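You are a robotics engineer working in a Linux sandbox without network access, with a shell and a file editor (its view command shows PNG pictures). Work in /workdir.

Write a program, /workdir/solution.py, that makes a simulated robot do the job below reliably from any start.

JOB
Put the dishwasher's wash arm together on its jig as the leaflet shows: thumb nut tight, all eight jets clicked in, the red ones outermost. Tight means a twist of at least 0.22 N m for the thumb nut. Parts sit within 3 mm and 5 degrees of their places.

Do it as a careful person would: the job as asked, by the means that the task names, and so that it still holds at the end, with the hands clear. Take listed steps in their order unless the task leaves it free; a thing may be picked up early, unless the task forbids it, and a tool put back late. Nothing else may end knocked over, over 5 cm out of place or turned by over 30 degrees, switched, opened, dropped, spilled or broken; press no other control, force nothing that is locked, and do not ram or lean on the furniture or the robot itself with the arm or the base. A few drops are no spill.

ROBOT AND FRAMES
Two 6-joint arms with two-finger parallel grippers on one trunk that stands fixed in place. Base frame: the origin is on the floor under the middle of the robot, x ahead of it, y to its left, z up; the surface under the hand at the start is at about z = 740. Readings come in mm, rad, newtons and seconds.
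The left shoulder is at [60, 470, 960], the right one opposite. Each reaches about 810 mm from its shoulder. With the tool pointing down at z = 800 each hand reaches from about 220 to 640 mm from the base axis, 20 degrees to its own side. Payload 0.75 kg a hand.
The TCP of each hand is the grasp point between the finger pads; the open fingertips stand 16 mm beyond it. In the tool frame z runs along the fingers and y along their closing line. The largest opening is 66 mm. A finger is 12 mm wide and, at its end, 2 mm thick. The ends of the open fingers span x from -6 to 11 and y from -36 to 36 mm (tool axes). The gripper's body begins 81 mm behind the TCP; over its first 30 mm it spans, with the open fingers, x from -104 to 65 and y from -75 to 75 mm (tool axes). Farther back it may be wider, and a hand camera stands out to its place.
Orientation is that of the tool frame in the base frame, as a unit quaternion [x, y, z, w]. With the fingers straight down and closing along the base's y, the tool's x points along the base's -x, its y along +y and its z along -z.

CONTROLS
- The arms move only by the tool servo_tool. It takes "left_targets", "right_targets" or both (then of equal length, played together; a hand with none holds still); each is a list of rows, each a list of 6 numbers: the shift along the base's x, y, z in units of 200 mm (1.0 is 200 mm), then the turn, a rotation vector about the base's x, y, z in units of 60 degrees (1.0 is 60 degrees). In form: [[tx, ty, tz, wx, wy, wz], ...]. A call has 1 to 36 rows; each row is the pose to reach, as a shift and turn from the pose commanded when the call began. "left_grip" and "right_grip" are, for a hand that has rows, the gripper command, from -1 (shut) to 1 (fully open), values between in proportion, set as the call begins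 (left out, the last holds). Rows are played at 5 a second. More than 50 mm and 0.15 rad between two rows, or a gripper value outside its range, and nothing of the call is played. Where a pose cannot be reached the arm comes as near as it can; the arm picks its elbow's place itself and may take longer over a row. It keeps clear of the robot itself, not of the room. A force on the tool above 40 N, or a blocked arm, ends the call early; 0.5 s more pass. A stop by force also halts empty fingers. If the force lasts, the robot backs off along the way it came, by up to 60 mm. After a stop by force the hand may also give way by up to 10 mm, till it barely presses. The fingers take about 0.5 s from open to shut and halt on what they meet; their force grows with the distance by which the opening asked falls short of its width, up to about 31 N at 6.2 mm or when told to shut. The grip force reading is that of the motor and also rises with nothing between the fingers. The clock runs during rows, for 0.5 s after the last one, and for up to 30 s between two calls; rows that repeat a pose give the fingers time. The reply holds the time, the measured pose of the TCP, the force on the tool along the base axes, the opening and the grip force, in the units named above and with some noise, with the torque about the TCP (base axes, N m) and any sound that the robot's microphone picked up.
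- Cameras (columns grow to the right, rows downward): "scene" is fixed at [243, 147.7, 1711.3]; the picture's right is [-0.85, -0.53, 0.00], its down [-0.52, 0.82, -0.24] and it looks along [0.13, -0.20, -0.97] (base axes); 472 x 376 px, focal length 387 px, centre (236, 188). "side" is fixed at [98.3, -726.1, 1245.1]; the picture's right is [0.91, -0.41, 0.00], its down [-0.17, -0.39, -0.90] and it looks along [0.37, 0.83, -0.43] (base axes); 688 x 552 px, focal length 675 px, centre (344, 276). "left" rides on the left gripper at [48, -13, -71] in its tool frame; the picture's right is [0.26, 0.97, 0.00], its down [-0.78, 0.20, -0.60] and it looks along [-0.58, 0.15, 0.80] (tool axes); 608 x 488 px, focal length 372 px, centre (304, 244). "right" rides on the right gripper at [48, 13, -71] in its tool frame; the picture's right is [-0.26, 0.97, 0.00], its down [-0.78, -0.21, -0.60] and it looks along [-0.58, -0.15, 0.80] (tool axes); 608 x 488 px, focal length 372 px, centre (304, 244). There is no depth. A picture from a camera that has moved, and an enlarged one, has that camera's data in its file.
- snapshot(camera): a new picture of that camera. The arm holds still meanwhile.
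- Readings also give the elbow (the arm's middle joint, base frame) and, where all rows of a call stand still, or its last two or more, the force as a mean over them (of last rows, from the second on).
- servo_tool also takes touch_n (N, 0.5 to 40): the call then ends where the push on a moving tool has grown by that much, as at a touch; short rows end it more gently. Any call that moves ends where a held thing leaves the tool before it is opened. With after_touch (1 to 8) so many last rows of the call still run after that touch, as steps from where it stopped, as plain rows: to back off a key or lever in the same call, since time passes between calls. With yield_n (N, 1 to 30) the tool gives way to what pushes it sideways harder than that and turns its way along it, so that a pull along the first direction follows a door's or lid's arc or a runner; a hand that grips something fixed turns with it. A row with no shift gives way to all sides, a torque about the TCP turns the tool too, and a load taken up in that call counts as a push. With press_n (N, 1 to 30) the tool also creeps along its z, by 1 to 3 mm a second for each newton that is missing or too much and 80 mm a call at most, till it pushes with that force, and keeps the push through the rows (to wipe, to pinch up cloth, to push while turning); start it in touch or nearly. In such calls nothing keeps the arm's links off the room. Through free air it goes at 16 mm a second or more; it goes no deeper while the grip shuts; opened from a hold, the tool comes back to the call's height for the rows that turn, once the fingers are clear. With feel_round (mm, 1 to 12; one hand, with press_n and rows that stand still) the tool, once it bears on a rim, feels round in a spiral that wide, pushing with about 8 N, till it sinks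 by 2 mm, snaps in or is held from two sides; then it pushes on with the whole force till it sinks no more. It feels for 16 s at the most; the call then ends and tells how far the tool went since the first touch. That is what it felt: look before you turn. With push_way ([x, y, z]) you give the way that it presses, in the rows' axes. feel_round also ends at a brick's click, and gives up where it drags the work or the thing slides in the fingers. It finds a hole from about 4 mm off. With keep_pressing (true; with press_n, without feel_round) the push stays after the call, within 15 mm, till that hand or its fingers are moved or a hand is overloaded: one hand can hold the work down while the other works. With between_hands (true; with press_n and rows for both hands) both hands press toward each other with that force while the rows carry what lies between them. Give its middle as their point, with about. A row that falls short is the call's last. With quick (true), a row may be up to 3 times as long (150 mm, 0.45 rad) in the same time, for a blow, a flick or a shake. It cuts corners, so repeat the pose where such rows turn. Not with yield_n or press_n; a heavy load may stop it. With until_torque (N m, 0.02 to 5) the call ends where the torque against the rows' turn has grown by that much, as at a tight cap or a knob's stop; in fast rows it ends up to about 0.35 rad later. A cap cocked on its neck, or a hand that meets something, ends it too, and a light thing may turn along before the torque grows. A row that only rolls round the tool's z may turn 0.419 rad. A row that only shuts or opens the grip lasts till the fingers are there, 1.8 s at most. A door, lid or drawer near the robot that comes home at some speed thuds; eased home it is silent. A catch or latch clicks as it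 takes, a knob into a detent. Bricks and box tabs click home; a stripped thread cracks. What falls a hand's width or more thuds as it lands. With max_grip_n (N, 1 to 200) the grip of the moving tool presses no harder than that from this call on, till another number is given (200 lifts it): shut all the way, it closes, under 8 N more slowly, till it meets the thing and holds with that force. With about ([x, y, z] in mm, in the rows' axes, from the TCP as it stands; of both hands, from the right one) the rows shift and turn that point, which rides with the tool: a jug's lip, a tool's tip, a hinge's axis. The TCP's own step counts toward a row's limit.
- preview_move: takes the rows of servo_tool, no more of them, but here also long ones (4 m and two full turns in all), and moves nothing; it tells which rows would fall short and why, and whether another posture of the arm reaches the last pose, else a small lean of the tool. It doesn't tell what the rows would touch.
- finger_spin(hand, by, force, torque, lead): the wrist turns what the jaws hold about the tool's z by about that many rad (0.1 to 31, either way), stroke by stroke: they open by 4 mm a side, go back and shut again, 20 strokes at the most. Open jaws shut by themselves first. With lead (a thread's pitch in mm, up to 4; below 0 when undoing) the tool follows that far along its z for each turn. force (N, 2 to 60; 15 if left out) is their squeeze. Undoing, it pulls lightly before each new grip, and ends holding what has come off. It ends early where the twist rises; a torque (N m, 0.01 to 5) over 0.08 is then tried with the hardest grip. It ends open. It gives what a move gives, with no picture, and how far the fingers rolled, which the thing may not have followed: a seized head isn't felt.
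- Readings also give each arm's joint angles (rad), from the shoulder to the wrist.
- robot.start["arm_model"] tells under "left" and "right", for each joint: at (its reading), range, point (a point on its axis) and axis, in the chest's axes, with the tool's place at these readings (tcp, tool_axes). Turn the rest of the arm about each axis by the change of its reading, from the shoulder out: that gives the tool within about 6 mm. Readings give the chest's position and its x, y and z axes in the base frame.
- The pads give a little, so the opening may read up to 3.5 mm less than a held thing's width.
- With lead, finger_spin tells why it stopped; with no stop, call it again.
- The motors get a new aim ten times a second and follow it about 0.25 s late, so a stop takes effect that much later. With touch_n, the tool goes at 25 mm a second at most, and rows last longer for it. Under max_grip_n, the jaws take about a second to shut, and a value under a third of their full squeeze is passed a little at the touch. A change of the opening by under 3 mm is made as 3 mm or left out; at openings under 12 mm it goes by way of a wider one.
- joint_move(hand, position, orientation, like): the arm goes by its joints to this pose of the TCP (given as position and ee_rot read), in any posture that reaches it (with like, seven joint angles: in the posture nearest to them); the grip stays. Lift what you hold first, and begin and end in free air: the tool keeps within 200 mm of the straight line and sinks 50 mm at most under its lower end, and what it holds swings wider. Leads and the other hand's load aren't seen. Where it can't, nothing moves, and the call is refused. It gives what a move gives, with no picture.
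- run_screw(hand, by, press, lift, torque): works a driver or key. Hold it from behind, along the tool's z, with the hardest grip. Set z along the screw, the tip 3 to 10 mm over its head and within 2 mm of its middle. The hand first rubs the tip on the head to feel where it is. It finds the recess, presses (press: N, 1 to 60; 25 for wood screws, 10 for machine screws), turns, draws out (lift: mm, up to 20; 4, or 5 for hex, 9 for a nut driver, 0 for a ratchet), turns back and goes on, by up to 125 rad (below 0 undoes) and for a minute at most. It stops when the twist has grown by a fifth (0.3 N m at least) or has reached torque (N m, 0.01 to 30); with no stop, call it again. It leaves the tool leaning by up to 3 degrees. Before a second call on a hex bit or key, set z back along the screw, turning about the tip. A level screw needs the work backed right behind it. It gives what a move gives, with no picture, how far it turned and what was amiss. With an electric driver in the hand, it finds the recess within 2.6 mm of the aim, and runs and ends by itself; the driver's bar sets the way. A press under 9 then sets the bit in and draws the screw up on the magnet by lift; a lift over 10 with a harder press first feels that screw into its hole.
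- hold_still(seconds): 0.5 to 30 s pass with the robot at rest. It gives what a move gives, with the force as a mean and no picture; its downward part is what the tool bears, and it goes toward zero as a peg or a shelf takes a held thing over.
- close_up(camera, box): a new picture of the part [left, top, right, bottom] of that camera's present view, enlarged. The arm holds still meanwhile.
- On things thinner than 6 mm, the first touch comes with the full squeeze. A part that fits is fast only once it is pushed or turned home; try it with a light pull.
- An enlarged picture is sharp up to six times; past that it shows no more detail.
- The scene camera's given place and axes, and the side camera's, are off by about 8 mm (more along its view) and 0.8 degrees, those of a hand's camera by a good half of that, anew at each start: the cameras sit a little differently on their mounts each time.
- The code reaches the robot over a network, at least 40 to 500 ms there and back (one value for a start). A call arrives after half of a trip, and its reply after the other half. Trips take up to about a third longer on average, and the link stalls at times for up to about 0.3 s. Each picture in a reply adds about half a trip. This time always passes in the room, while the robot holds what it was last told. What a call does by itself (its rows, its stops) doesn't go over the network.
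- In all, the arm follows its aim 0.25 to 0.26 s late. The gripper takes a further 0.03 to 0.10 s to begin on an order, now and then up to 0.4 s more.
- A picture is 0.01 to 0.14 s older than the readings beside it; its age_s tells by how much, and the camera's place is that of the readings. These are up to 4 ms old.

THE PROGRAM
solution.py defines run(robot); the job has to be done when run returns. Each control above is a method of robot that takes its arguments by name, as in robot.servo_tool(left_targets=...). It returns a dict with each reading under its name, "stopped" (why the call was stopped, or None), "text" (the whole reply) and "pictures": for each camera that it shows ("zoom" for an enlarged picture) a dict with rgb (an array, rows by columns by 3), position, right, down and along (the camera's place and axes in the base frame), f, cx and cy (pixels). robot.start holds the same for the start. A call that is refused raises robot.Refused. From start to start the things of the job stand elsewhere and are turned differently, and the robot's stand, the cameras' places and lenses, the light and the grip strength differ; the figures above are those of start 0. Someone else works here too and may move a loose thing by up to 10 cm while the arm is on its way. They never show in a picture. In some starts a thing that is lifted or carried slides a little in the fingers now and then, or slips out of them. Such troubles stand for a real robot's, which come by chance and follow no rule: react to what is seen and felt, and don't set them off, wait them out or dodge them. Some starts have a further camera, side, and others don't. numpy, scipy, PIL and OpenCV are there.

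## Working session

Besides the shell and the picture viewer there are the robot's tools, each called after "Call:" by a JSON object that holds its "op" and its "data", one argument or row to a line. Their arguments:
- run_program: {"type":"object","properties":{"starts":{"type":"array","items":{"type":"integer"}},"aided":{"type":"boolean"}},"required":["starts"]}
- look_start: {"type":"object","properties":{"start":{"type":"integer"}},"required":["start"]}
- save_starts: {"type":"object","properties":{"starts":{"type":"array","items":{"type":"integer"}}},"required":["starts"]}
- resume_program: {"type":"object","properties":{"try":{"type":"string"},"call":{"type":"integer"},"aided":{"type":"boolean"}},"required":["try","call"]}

Start 0 reads:
clock: 0.0
left_position: [351.1, 45.0, 990.8]
left_ee_rot: [0.0, 1.0, 0.005, -0.004]
left_wrist_force: [0.3, 0.0, 0.4]
left_moment: [0.02, 0.01, -0.01]
left_finger_gap: 66.1
left_grasp_force: 0.0
left_joint angles: [0.97, 0.6, 0.0, 0.916, 0.002, 1.641, 0.969]
left_elbow: [184.0, 289.9, 1174.2]
right_position: [304.5, -181.6, 1119.3]
right_ee_rot: [0.0, 1.0, -0.003, -0.002]
right_wrist_force: [0.5, -0.5, 0.3]
right_moment: [-0.03, 0.0, 0.03]
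right_finger_gap: 66.1
right_grasp_force: 0.1
right_joint angles: [0.869, 0.093, 0.0, 1.257, -0.002, 1.801, 0.867]
right_elbow: [116.0, -404.0, 1253.0]
chest position: [-0.0, -0.0, 960.0]
chest axes: [[1.0, 0.0, 0.0], [0.0, 1.0, 0.0], [0.0, 0.0, 1.0]]
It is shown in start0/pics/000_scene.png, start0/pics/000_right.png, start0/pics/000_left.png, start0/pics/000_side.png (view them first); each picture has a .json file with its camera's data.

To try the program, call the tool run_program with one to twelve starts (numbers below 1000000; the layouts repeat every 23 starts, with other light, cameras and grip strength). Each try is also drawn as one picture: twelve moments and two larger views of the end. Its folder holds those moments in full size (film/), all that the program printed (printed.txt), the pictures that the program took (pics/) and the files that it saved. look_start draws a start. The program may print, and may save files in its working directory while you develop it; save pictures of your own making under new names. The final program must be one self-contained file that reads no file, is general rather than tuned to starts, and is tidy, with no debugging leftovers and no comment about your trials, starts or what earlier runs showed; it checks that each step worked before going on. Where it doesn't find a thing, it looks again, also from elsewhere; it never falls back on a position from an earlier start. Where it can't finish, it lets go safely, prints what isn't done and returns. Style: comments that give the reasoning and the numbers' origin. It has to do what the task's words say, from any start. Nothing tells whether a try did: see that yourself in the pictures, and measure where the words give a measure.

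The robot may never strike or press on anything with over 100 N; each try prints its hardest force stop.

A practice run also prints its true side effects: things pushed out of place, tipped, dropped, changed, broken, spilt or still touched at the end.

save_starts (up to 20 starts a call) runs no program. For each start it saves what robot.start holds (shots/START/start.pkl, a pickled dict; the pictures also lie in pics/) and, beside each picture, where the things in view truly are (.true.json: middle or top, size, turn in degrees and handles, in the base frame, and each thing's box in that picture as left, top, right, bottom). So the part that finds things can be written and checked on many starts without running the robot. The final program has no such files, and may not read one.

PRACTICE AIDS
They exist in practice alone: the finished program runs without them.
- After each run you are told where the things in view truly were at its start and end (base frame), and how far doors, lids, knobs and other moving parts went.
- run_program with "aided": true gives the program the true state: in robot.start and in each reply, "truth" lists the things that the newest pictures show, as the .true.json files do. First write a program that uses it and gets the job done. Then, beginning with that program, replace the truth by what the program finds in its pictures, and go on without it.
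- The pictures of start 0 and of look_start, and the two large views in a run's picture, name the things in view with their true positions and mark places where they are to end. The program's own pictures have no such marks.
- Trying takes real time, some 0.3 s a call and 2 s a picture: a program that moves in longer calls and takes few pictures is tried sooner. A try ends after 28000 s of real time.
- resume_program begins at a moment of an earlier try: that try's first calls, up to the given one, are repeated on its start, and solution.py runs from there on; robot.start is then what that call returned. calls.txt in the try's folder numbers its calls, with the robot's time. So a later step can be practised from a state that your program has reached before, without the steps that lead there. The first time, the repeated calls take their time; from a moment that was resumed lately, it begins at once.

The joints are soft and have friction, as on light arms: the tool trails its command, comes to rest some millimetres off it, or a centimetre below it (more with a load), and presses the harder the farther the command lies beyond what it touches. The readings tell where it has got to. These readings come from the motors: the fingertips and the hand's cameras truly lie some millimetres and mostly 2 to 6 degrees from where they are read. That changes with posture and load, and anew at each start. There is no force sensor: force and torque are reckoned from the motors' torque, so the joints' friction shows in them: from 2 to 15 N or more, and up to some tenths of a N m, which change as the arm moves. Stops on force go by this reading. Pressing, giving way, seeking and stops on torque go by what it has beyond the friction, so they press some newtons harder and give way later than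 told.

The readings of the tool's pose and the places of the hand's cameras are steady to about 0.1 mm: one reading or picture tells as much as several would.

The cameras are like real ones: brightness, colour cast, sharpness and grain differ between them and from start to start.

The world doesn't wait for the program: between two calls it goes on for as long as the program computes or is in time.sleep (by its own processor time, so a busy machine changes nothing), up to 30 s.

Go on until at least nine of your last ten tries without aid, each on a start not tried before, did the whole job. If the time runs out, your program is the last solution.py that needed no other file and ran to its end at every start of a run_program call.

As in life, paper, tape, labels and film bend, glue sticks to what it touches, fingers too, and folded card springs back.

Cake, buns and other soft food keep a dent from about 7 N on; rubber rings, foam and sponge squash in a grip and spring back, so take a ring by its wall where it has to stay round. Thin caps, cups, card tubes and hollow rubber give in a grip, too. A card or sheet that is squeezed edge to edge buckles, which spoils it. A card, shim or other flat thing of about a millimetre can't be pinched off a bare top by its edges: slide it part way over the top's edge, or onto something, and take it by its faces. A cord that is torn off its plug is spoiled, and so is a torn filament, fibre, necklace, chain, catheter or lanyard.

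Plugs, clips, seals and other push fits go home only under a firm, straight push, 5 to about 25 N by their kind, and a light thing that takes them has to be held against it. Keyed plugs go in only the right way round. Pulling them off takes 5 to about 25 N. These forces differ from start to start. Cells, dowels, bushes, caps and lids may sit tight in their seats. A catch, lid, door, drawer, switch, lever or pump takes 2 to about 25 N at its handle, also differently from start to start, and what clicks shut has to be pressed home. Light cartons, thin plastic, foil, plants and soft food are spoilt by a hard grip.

```bash
cd /workdir; ls -laR . | head -60; cat start0/pics/*.json; nproc; free -g; python3 -V
```

```text
.:
total 16
drwxr-xr-x  4 agent agent 4096 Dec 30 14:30 .
drwxr-xr-x 22 root  root  4096 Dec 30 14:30 ..
drwxr-xr-x  2 agent agent 4096 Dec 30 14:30 pics
drwxr-xr-x  3 agent agent 4096 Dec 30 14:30 start0

./pics:
total 8
drwxr-xr-x 2 agent agent 4096 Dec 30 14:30 .
drwxr-xr-x 4 agent agent 4096 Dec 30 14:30 ..

./start0:
total 12
drwxr-xr-x 3 agent agent 4096 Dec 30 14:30 .
drwxr-xr-x 4 agent agent 4096 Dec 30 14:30 ..
drwxr-xr-x 2 agent agent 4096 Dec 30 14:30 pics

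./start0/pics:
total 1696
drwxr-xr-x 2 agent agent   4096 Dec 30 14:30 .
drwxr-xr-x 3 agent agent   4096 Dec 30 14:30 ..
-rw-r--r-- 1 agent agent    195 Jan  1  1970 000_left.json
-rw-r--r-- 1 agent agent 389583 Jan  1  1970 000_left.png
-rw-r--r-- 1 agent agent    199 Jan  1  1970 000_right.json
-rw-r--r-- 1 agent agent 409301 Jan  1  1970 000_right.png
-rw-r--r-- 1 agent agent    195 Jan  1  1970 000_scene.json
-rw-r--r-- 1 agent agent 287564 Jan  1  1970 000_scene.png
-rw-r--r-- 1 agent agent    196 Jan  1  1970 000_side.json
-rw-r--r-- 1 agent agent 617216 Jan  1  1970 000_side.png
{"position": [303.5, 31.8, 1061.8], "right": [-0.2553, 0.9667, 0.0127], "down": [0.7805, 0.1984, 0.5927], "along": [0.5705, 0.1612, -0.8053], "f": 371.5, "cx": 304.0, "cy": 244.0, "age_s": 0.038}{"position": [255.9, -168.6, 1189.5], "right": [0.2569, 0.9664, -0.0087], "down": [0.7773, -0.2012, 0.5961], "along": [0.5743, -0.1599, -0.8029], "f": 371.5, "cx": 304.0, "cy": 244.0, "age_s": 0.027}{"position": [243.0, 147.7, 1711.3], "right": [-0.8476, -0.5307, 0.0], "down": [-0.5155, 0.8234, -0.2374], "along": [0.126, -0.2012, -0.9714], "f": 387.3, "cx": 236.0, "cy": 188.0, "age_s": 0.04}{"position": [98.3, -726.1, 1245.1], "right": [0.9138, -0.4062, 0.0], "down": [-0.1735, -0.3904, -0.9041], "along": [0.3672, 0.8262, -0.4273], "f": 674.8, "cx": 344.0, "cy": 276.0, "age_s": 0.029}2
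               total        used        free      shared  buff/cache   available
Mem:               3           0           3           0           0           3
Swap:              0           0           0
Python 3.13.15
```

View /workdir/start0/pics/000_scene.png

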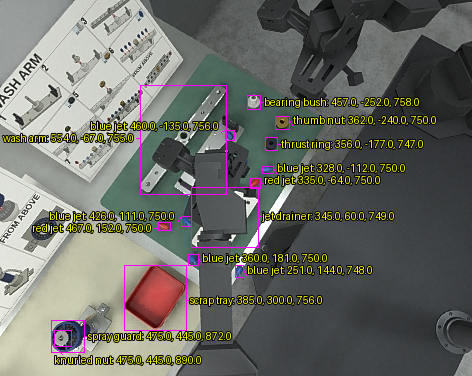

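View /workdir/start0/pics/000_right.png

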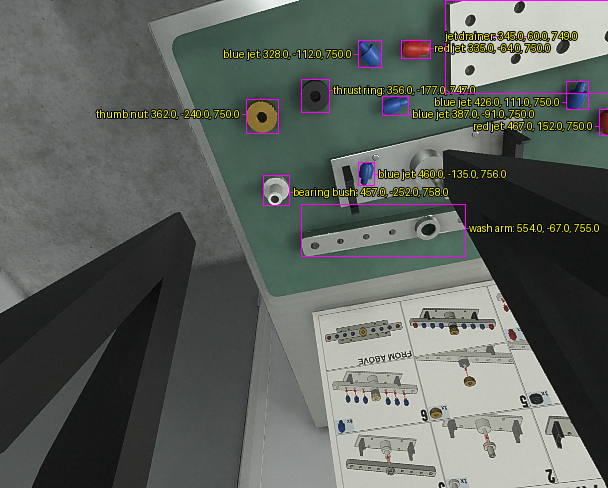

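View /workdir/start0/pics/000_left.png

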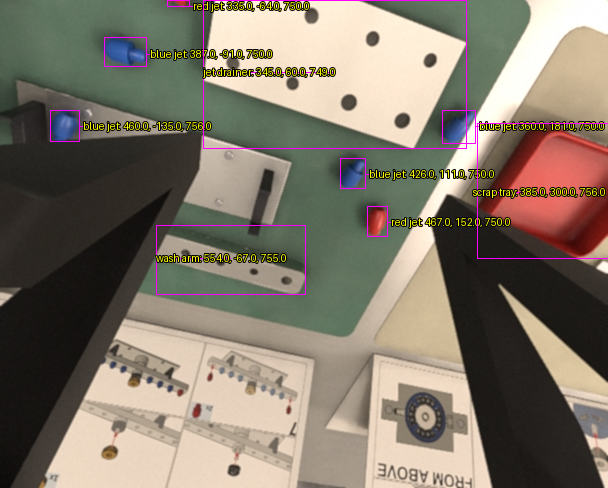

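View /workdir/start0/pics/000_side.png

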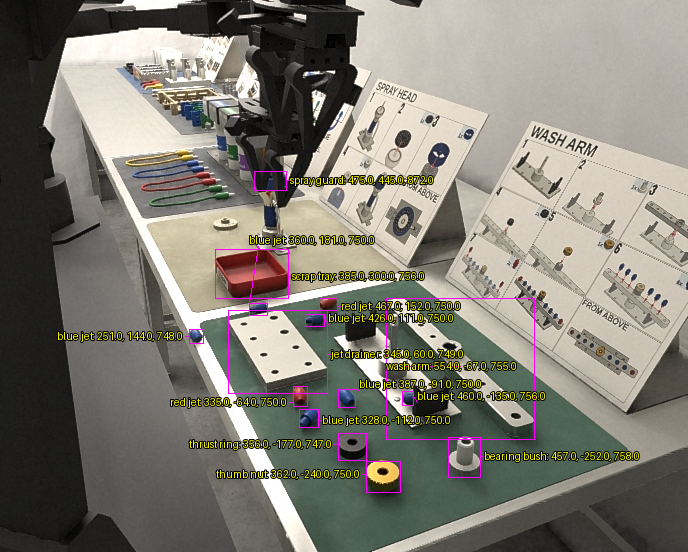

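Call:
{"op": "save_starts", "data": {
  "starts": [0,1,2,3,4,5,6,7,8,9,10,11]
}}

```text
shots/0: start.pkl, pics/000_scene.true.json, pics/000_right.true.json, pics/000_left.true.json, pics/000_side.true.json
shots/1: start.pkl, pics/000_scene.true.json, pics/000_right.true.json, pics/000_left.true.json, pics/000_side.true.json
shots/2: start.pkl, pics/000_scene.true.json, pics/000_right.true.json, pics/000_left.true.json, pics/000_side.true.json
shots/3: start.pkl, pics/000_scene.true.json, pics/000_right.true.json, pics/000_left.true.json, pics/000_side.true.json
shots/4: start.pkl, pics/000_scene.true.json, pics/000_right.true.json, pics/000_left.true.json, pics/000_side.true.json
shots/5: start.pkl, pics/000_scene.true.json, pics/000_right.true.json, pics/000_left.true.json, pics/000_side.true.json
shots/6: start.pkl, pics/000_scene.true.json, pics/000_right.true.json, pics/000_left.true.json, pics/000_side.true.json
shots/7: start.pkl, pics/000_scene.true.json, pics/000_right.true.json, pics/000_left.true.json, pics/000_side.true.json
shots/8: start.pkl, pics/000_scene.true.json, pics/000_right.true.json, pics/000_left.true.json, pics/000_side.true.json
shots/9: start.pkl, pics/000_scene.true.json, pics/000_right.true.json, pics/000_left.true.json, pics/000_side.true.json
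shots/10: start.pkl, pics/000_scene.true.json, pics/000_right.true.json, pics/000_left.true.json, pics/000_side.true.json
shots/11: start.pkl, pics/000_scene.true.json, pics/000_right.true.json, pics/000_left.true.json, pics/000_side.true.json
```

```bash
cd /workdir; ls -R shots/0; cat shots/0/pics/000_scene.true.json; echo; python3 -c "
import pickle
d=pickle.load(open('shots/0/start.pkl','rb'))
for k,v in d.items():
    if k=='pictures':
        for c,p in v.items(): print(c,{a:(b if a!='rgb' else b.shape) for a,b in p.items()})
    else: print(k,':',v)
"
```

```text
shots/0:
pics
start.pkl

shots/0/pics:
000_left.json
000_left.png
000_left.true.json
000_right.json
000_right.png
000_right.true.json
000_scene.json
000_scene.png
000_scene.true.json
000_side.json
000_side.png
000_side.true.json
{"time_s": 0.0, "things": [{"name": "bearing bush", "centre": [457.0, -252.0, 758.0], "size": [34.0, 34.0, 34.0], "yaw": -45.0, "tilt": 0, "foot_top_z": [741.0, 775.0], "box": [247, 95, 260, 109]}, {"name": "wash arm", "centre": [554.0, -67.0, 755.0], "size": [344.0, 32.0, 28.0], "yaw": -92.0, "tilt": 0, "foot_top_z": [741.0, 769.0], "box": [140, 85, 226, 194]}, {"name": "thrust ring", "centre": [356.0, -177.0, 747.0], "size": [32.0, 32.0, 12.0], "yaw": 94.0, "tilt": 0, "foot_top_z": [741.0, 753.0], "box": [265, 137, 277, 150]}, {"name": "thumb nut", "centre": [362.0, -240.0, 750.0], "size": [34.0, 34.0, 18.0], "yaw": -140.0, "tilt": 0, "foot_top_z": [741.0, 759.0], "box": [275, 116, 289, 129]}, {"name": "blue jet", "centre": [426.0, 111.0, 750.0], "size": [17.0, 17.0, 28.0], "yaw": 167.0, "tilt": 90, "foot_top_z": [741.0, 758.0], "box": [181, 216, 191, 226]}, {"name": "blue jet", "centre": [387.0, -91.0, 750.0], "size": [17.0, 17.0, 28.0], "yaw": 94.0, "tilt": 90, "foot_top_z":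 [741.0, 758.0]}, {"name": "blue jet", "centre": [460.0, -135.0, 756.0], "size": [17.0, 17.0, 28.0], "yaw": -19.0, "tilt": 90, "foot_top_z": [747.0, 764.0], "box": [225, 130, 234, 140]}, {"name": "red jet", "centre": [467.0, 152.0, 750.0], "size": [17.0, 17.0, 28.0], "yaw": 12.0, "tilt": 90, "foot_top_z": [741.0, 758.0], "box": [158, 222, 170, 230]}, {"name": "blue jet", "centre": [251.0, 144.0, 748.0], "size": [17.0, 17.0, 28.0], "yaw": -174.0, "tilt": 90, "foot_top_z": [737.0, 760.0], "box": [235, 265, 243, 277]}, {"name": "blue jet", "centre": [360.0, 181.0, 750.0], "size": [17.0, 17.0, 28.0], "yaw": 163.0, "tilt": 90, "foot_top_z": [741.0, 758.0], "box": [188, 254, 198, 265]}, {"name": "blue jet", "centre": [328.0, -112.0, 750.0], "size": [17.0, 17.0, 28.0], "yaw": -147.0, "tilt": 90, "foot_top_z": [741.0, 758.0], "box": [262, 166, 273, 173]}, {"name": "red jet", "centre": [335.0, -64.0, 750.0], "size": [17.0, 17.0, 28.0], "yaw": 75.0, "tilt": 90, "foot_top_z": [741.0, 758.0], "box": [250, 178, 260, 188]}, {"name": "jet drainer", "centre": [345.0, 60.0, 749.0], "size": [180.0, 84.0, 16.0], "yaw": -90.0, "tilt": 0, "foot_top_z": [741.0, 757.0], "box": [191, 187, 258, 247]}, {"name": "scrap tray", "centre": [385.0, 300.0, 756.0], "size": [120.0, 100.0, 30.0], "yaw": -90.0, "tilt": 0, "foot_top_z": [741.0, 771.0], "box": [124, 265, 186, 330]}, {"name": "knurled nut", "centre": [475.0, 445.0, 890.0], "size": [28.0, 28.0, 17.0], "yaw": -90.0, "tilt": 0, "foot_top_z": [882.0, 899.0], "box": [54, 330, 71, 346]}, {"name": "spray guard", "centre": [475.0, 445.0, 872.0], "size": [60.0, 60.0, 20.0], "yaw": -90.0, "tilt": 0, "foot_top_z": [861.0, 882.0], "box": [51, 320, 84, 352]}]}
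stopped : None
text : clock: 0.0
left_position: [351.1, 45.0, 990.8]
left_ee_rot: [0.0, 1.0, 0.005, -0.004]
left_wrist_force: [0.3, 0.0, 0.4]
left_moment: [0.02, 0.01, -0.01]
left_finger_gap: 66.1
left_grasp_force: 0.0
left_joint angles: [0.97, 0.6, 0.0, 0.916, 0.002, 1.641, 0.969]
left_elbow: [184.0, 289.9, 1174.2]
right_position: [304.5, -181.6, 1119.3]
right_ee_rot: [0.0, 1.0, -0.003, -0.002]
right_wrist_force: [0.5, -0.5, 0.3]
right_moment: [-0.03, 0.0, 0.03]
right_finger_gap: 66.1
right_grasp_force: 0.1
right_joint angles: [0.869, 0.093, 0.0, 1.257, -0.002, 1.801, 0.867]
right_elbow: [116.0, -404.0, 1253.0]
chest position: [-0.0, -0.0, 960.0]
chest axes: [[1.0, 0.0, 0.0], [0.0, 1.0, 0.0], [0.0, 0.0, 1.0]]
clock : 0.0
left_position : [351.1, 45.0, 990.8]
left_ee_rot : [0.0, 1.0, 0.005, -0.004]
left_wrist_force : [0.3, 0.0, 0.4]
left_moment : [0.02, 0.01, -0.01]
left_finger_gap : 66.1
left_grasp_force : 0.0
left_joint angles : [0.97, 0.6, 0.0, 0.916, 0.002, 1.641, 0.969]
left_elbow : [184.0, 289.9, 1174.2]
right_position : [304.5, -181.6, 1119.3]
right_ee_rot : [0.0, 1.0, -0.003, -0.002]
right_wrist_force : [0.5, -0.5, 0.3]
right_moment : [-0.03, 0.0, 0.03]
right_finger_gap : 66.1
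right_grasp_force : 0.1
right_joint angles : [0.869, 0.093, 0.0, 1.257, -0.002, 1.801, 0.867]
right_elbow : [116.0, -404.0, 1253.0]
chest position : [-0.0, -0.0, 960.0]
chest axes : [[1.0, 0.0, 0.0], [0.0, 1.0, 0.0], [0.0, 0.0, 1.0]]
scene {'position': array([ 243. ,  147.7, 1711.3]), 'right': array([-0.8476, -0.5307,  0.    ]), 'down': array([-0.5155,  0.8234, -0.2374]), 'along': array([ 0.126 , -0.2012, -0.9714]), 'f': 387.3, 'cx': 236.0, 'cy': 188.0, 'age_s': 0.04, 'rgb': (376, 472, 3)}
right {'position': array([ 255.9, -168.6, 1189.5]), 'right': array([ 0.2569,  0.9664, -0.0087]), 'down': array([ 0.7773, -0.2012,  0.5961]), 'along': array([ 0.5743, -0.1599, -0.8029]), 'f': 371.5, 'cx': 304.0, 'cy': 244.0, 'age_s': 0.027, 'rgb': (488, 608, 3)}
left {'position': array([ 303.5,   31.8, 1061.8]), 'right': array([-0.2553,  0.9667,  0.0127]), 'down': array([0.7805, 0.1984, 0.5927]), 'along': array([ 0.5705,  0.1612, -0.8053]), 'f': 371.5, 'cx': 304.0, 'cy': 244.0, 'age_s': 0.038, 'rgb': (488, 608, 3)}
side {'position': array([  98.3, -726.1, 1245.1]), 'right': array([ 0.9138, -0.4062,  0.    ]), 'down': array([-0.1735, -0.3904, -0.9041]), 'along': array([ 0.3672,  0.8262, -0.4273]), 'f': 674.8, 'cx': 344.0, 'cy': 276.0, 'age_s': 0.029, 'rgb': (552, 688, 3)}
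arm_model : {'left': {'at': [0.9697, 0.5997, 0.00017, 0.91682, 0.00175, 1.63974, 0.96848], 'range': [[-3.05433, 3.05433], [-1.81514, 1.22173], [0.0, 0.0], [0.03491, 3.10669], [-3.05433, 3.05433], [-1.8326, 2.19911], [-3.05433, 3.05433]], 'point': [[60.0, 470.0, -48.0], [60.0, 470.0, 0.0], [60.0, 470.0, 0.0], [183.6, 289.8, 214.0], [296.5, 125.1, 224.9], [353.0, 42.8, 230.3], [352.0, 43.9, 125.5]], 'axis': [[0.0, 0.0, -1.0], [0.8247, 0.5656, 0.0], [0.0, 0.0, 0.0], [0.8247, 0.5656, 0.0], [-0.5647, 0.8235, -0.0541], [0.8248, 0.5655, -0.0017], [0.0098, -0.0113, 0.9999]], 'slides': [False, False, False, False, False, False, False], 'tcp': [351.1, 45.0, 30.6], 'tool_axes': [[-1.0, 0.0005, 0.009], [0.0006, 0.9999, 0.0113], [-0.009, 0.0113, -0.9999]]}, 'right': {'at': [0.86848, 0.09268, 0.0, 1.25681, -0.00122, 1.80135, 0.8683], 'range': [[-3.05433, 3.05433], [-1.81514, 1.22173], [0.0, 0.0], [0.03491, 3.10669], [-3.05433, 3.05433], [-1.8326, 2.19911], [-3.05433, 3.05433]], 'point': [[60.0, -470.0, -48.0], [60.0, -470.0, 0.0], [60.0, -470.0, 0.0], [116.2, -403.5, 293.2], [242.3, -254.6, 337.1], [305.3, -180.1, 359.1], [304.8, -180.9, 254.3]], 'axis': [[0.0, 0.0, 1.0], [-0.7634, 0.646, 0.0], [0.0, 0.0, 0.0], [-0.7634, 0.646, 0.0], [0.6302, 0.7448, 0.2195], [-0.7632, 0.6462, -0.0012], [-0.0051, -0.0078, -1.0]], 'slides': [False, False, False, False, False, False, False], 'tcp': [304.4, -181.7, 159.3], 'tool_axes': [[-1.0, 0.0008, 0.0043], [0.0008, 1.0, -0.0078], [-0.0043, -0.0078, -1.0]]}}
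```

```bash
cd /workdir; pip list 2>/dev/null; which gcc g++ cc
```

```text
which: no gcc in (/usr/local/sbin:/usr/local/bin:/usr/sbin:/usr/bin:/sbin:/bin)
which: no g++ in (/usr/local/sbin:/usr/local/bin:/usr/sbin:/usr/bin:/sbin:/bin)
which: no cc in (/usr/local/sbin:/usr/local/bin:/usr/sbin:/usr/bin:/sbin:/bin)
```

```bash
cd /workdir; python3 -c "
import numpy, scipy, PIL, cv2
print(numpy.__version__, scipy.__version__, PIL.__version__, cv2.__version__)
"
python3 -c "import matplotlib" ; python3 -c "import torch"; python3 -c "import sklearn"
mkdir -p dev; cat > dev/mont.py <<'E'
import sys, pickle, numpy as np, cv2
def load(s): return pickle.load(open(f'/workdir/shots/{s}/start.pkl','rb'))
if __name__=='__main__':
    cam=sys.argv[1]; ss=[int(a) for a in sys.argv[3:]]
    ims=[]
    for s in ss:
        d=load(s)
        if cam in d['pictures']:
            im=d['pictures'][cam]['rgb'][:,:,::-1].copy()
            cv2.putText(im,str(s),(5,25),0,0.8,(0,255,255),2); ims.append(im)
    h=max(i.shape[0] for i in ims); w=max(i.shape[1] for i in ims)
    n=3
    out=np.zeros((h*((len(ims)+n-1)//n),w*n,3),np.uint8)
    for k,i in enumerate(ims): out[k//n*h:k//n*h+i.shape[0],k%n*w:k%n*w+i.shape[1]]=i
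    cv2.imwrite(sys.argv[2],out)
E
python3 dev/mont.py scene dev/m_scene.png 0 1 2 3 4 5 6 7 8 9 10 11
python3 dev/mont.py side dev/m_side.png 0 1 2 3 4 5 
python3 dev/mont.py right dev/m_right.png 0 1 2 3 4 5 6 7 8
for s in 0 1 2 3 4 5 6 7 8 9 10 11; do ls shots/$s/pics | grep png | tr '\n' ' '; echo; done
```

```text
2.3.5 1.16.1 12.3.0 4.12.0
000_left.png 000_right.png 000_scene.png 000_side.png 
000_left.png 000_right.png 000_scene.png 000_side.png 
000_left.png 000_right.png 000_scene.png 000_side.png 
000_left.png 000_right.png 000_scene.png 000_side.png 
000_left.png 000_right.png 000_scene.png 000_side.png 
000_left.png 000_right.png 000_scene.png 000_side.png 
000_left.png 000_right.png 000_scene.png 000_side.png 
000_left.png 000_right.png 000_scene.png 000_side.png 
000_left.png 000_right.png 000_scene.png 000_side.png 
000_left.png 000_right.png 000_scene.png 000_side.png 
000_left.png 000_right.png 000_scene.png 000_side.png 
000_left.png 000_right.png 000_scene.png 000_side.png Traceback (most recent call last):
  File "<string>", line 1, in <module>
    import matplotlib
ModuleNotFoundError: No module named 'matplotlib'
Traceback (most recent call last):
  File "<string>", line 1, in <module>
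    import torch
ModuleNotFoundError: No module named 'torch'
Traceback (most recent call last):
  File "<string>", line 1, in <module>
    import sklearn
ModuleNotFoundError: No module named 'sklearn'
```

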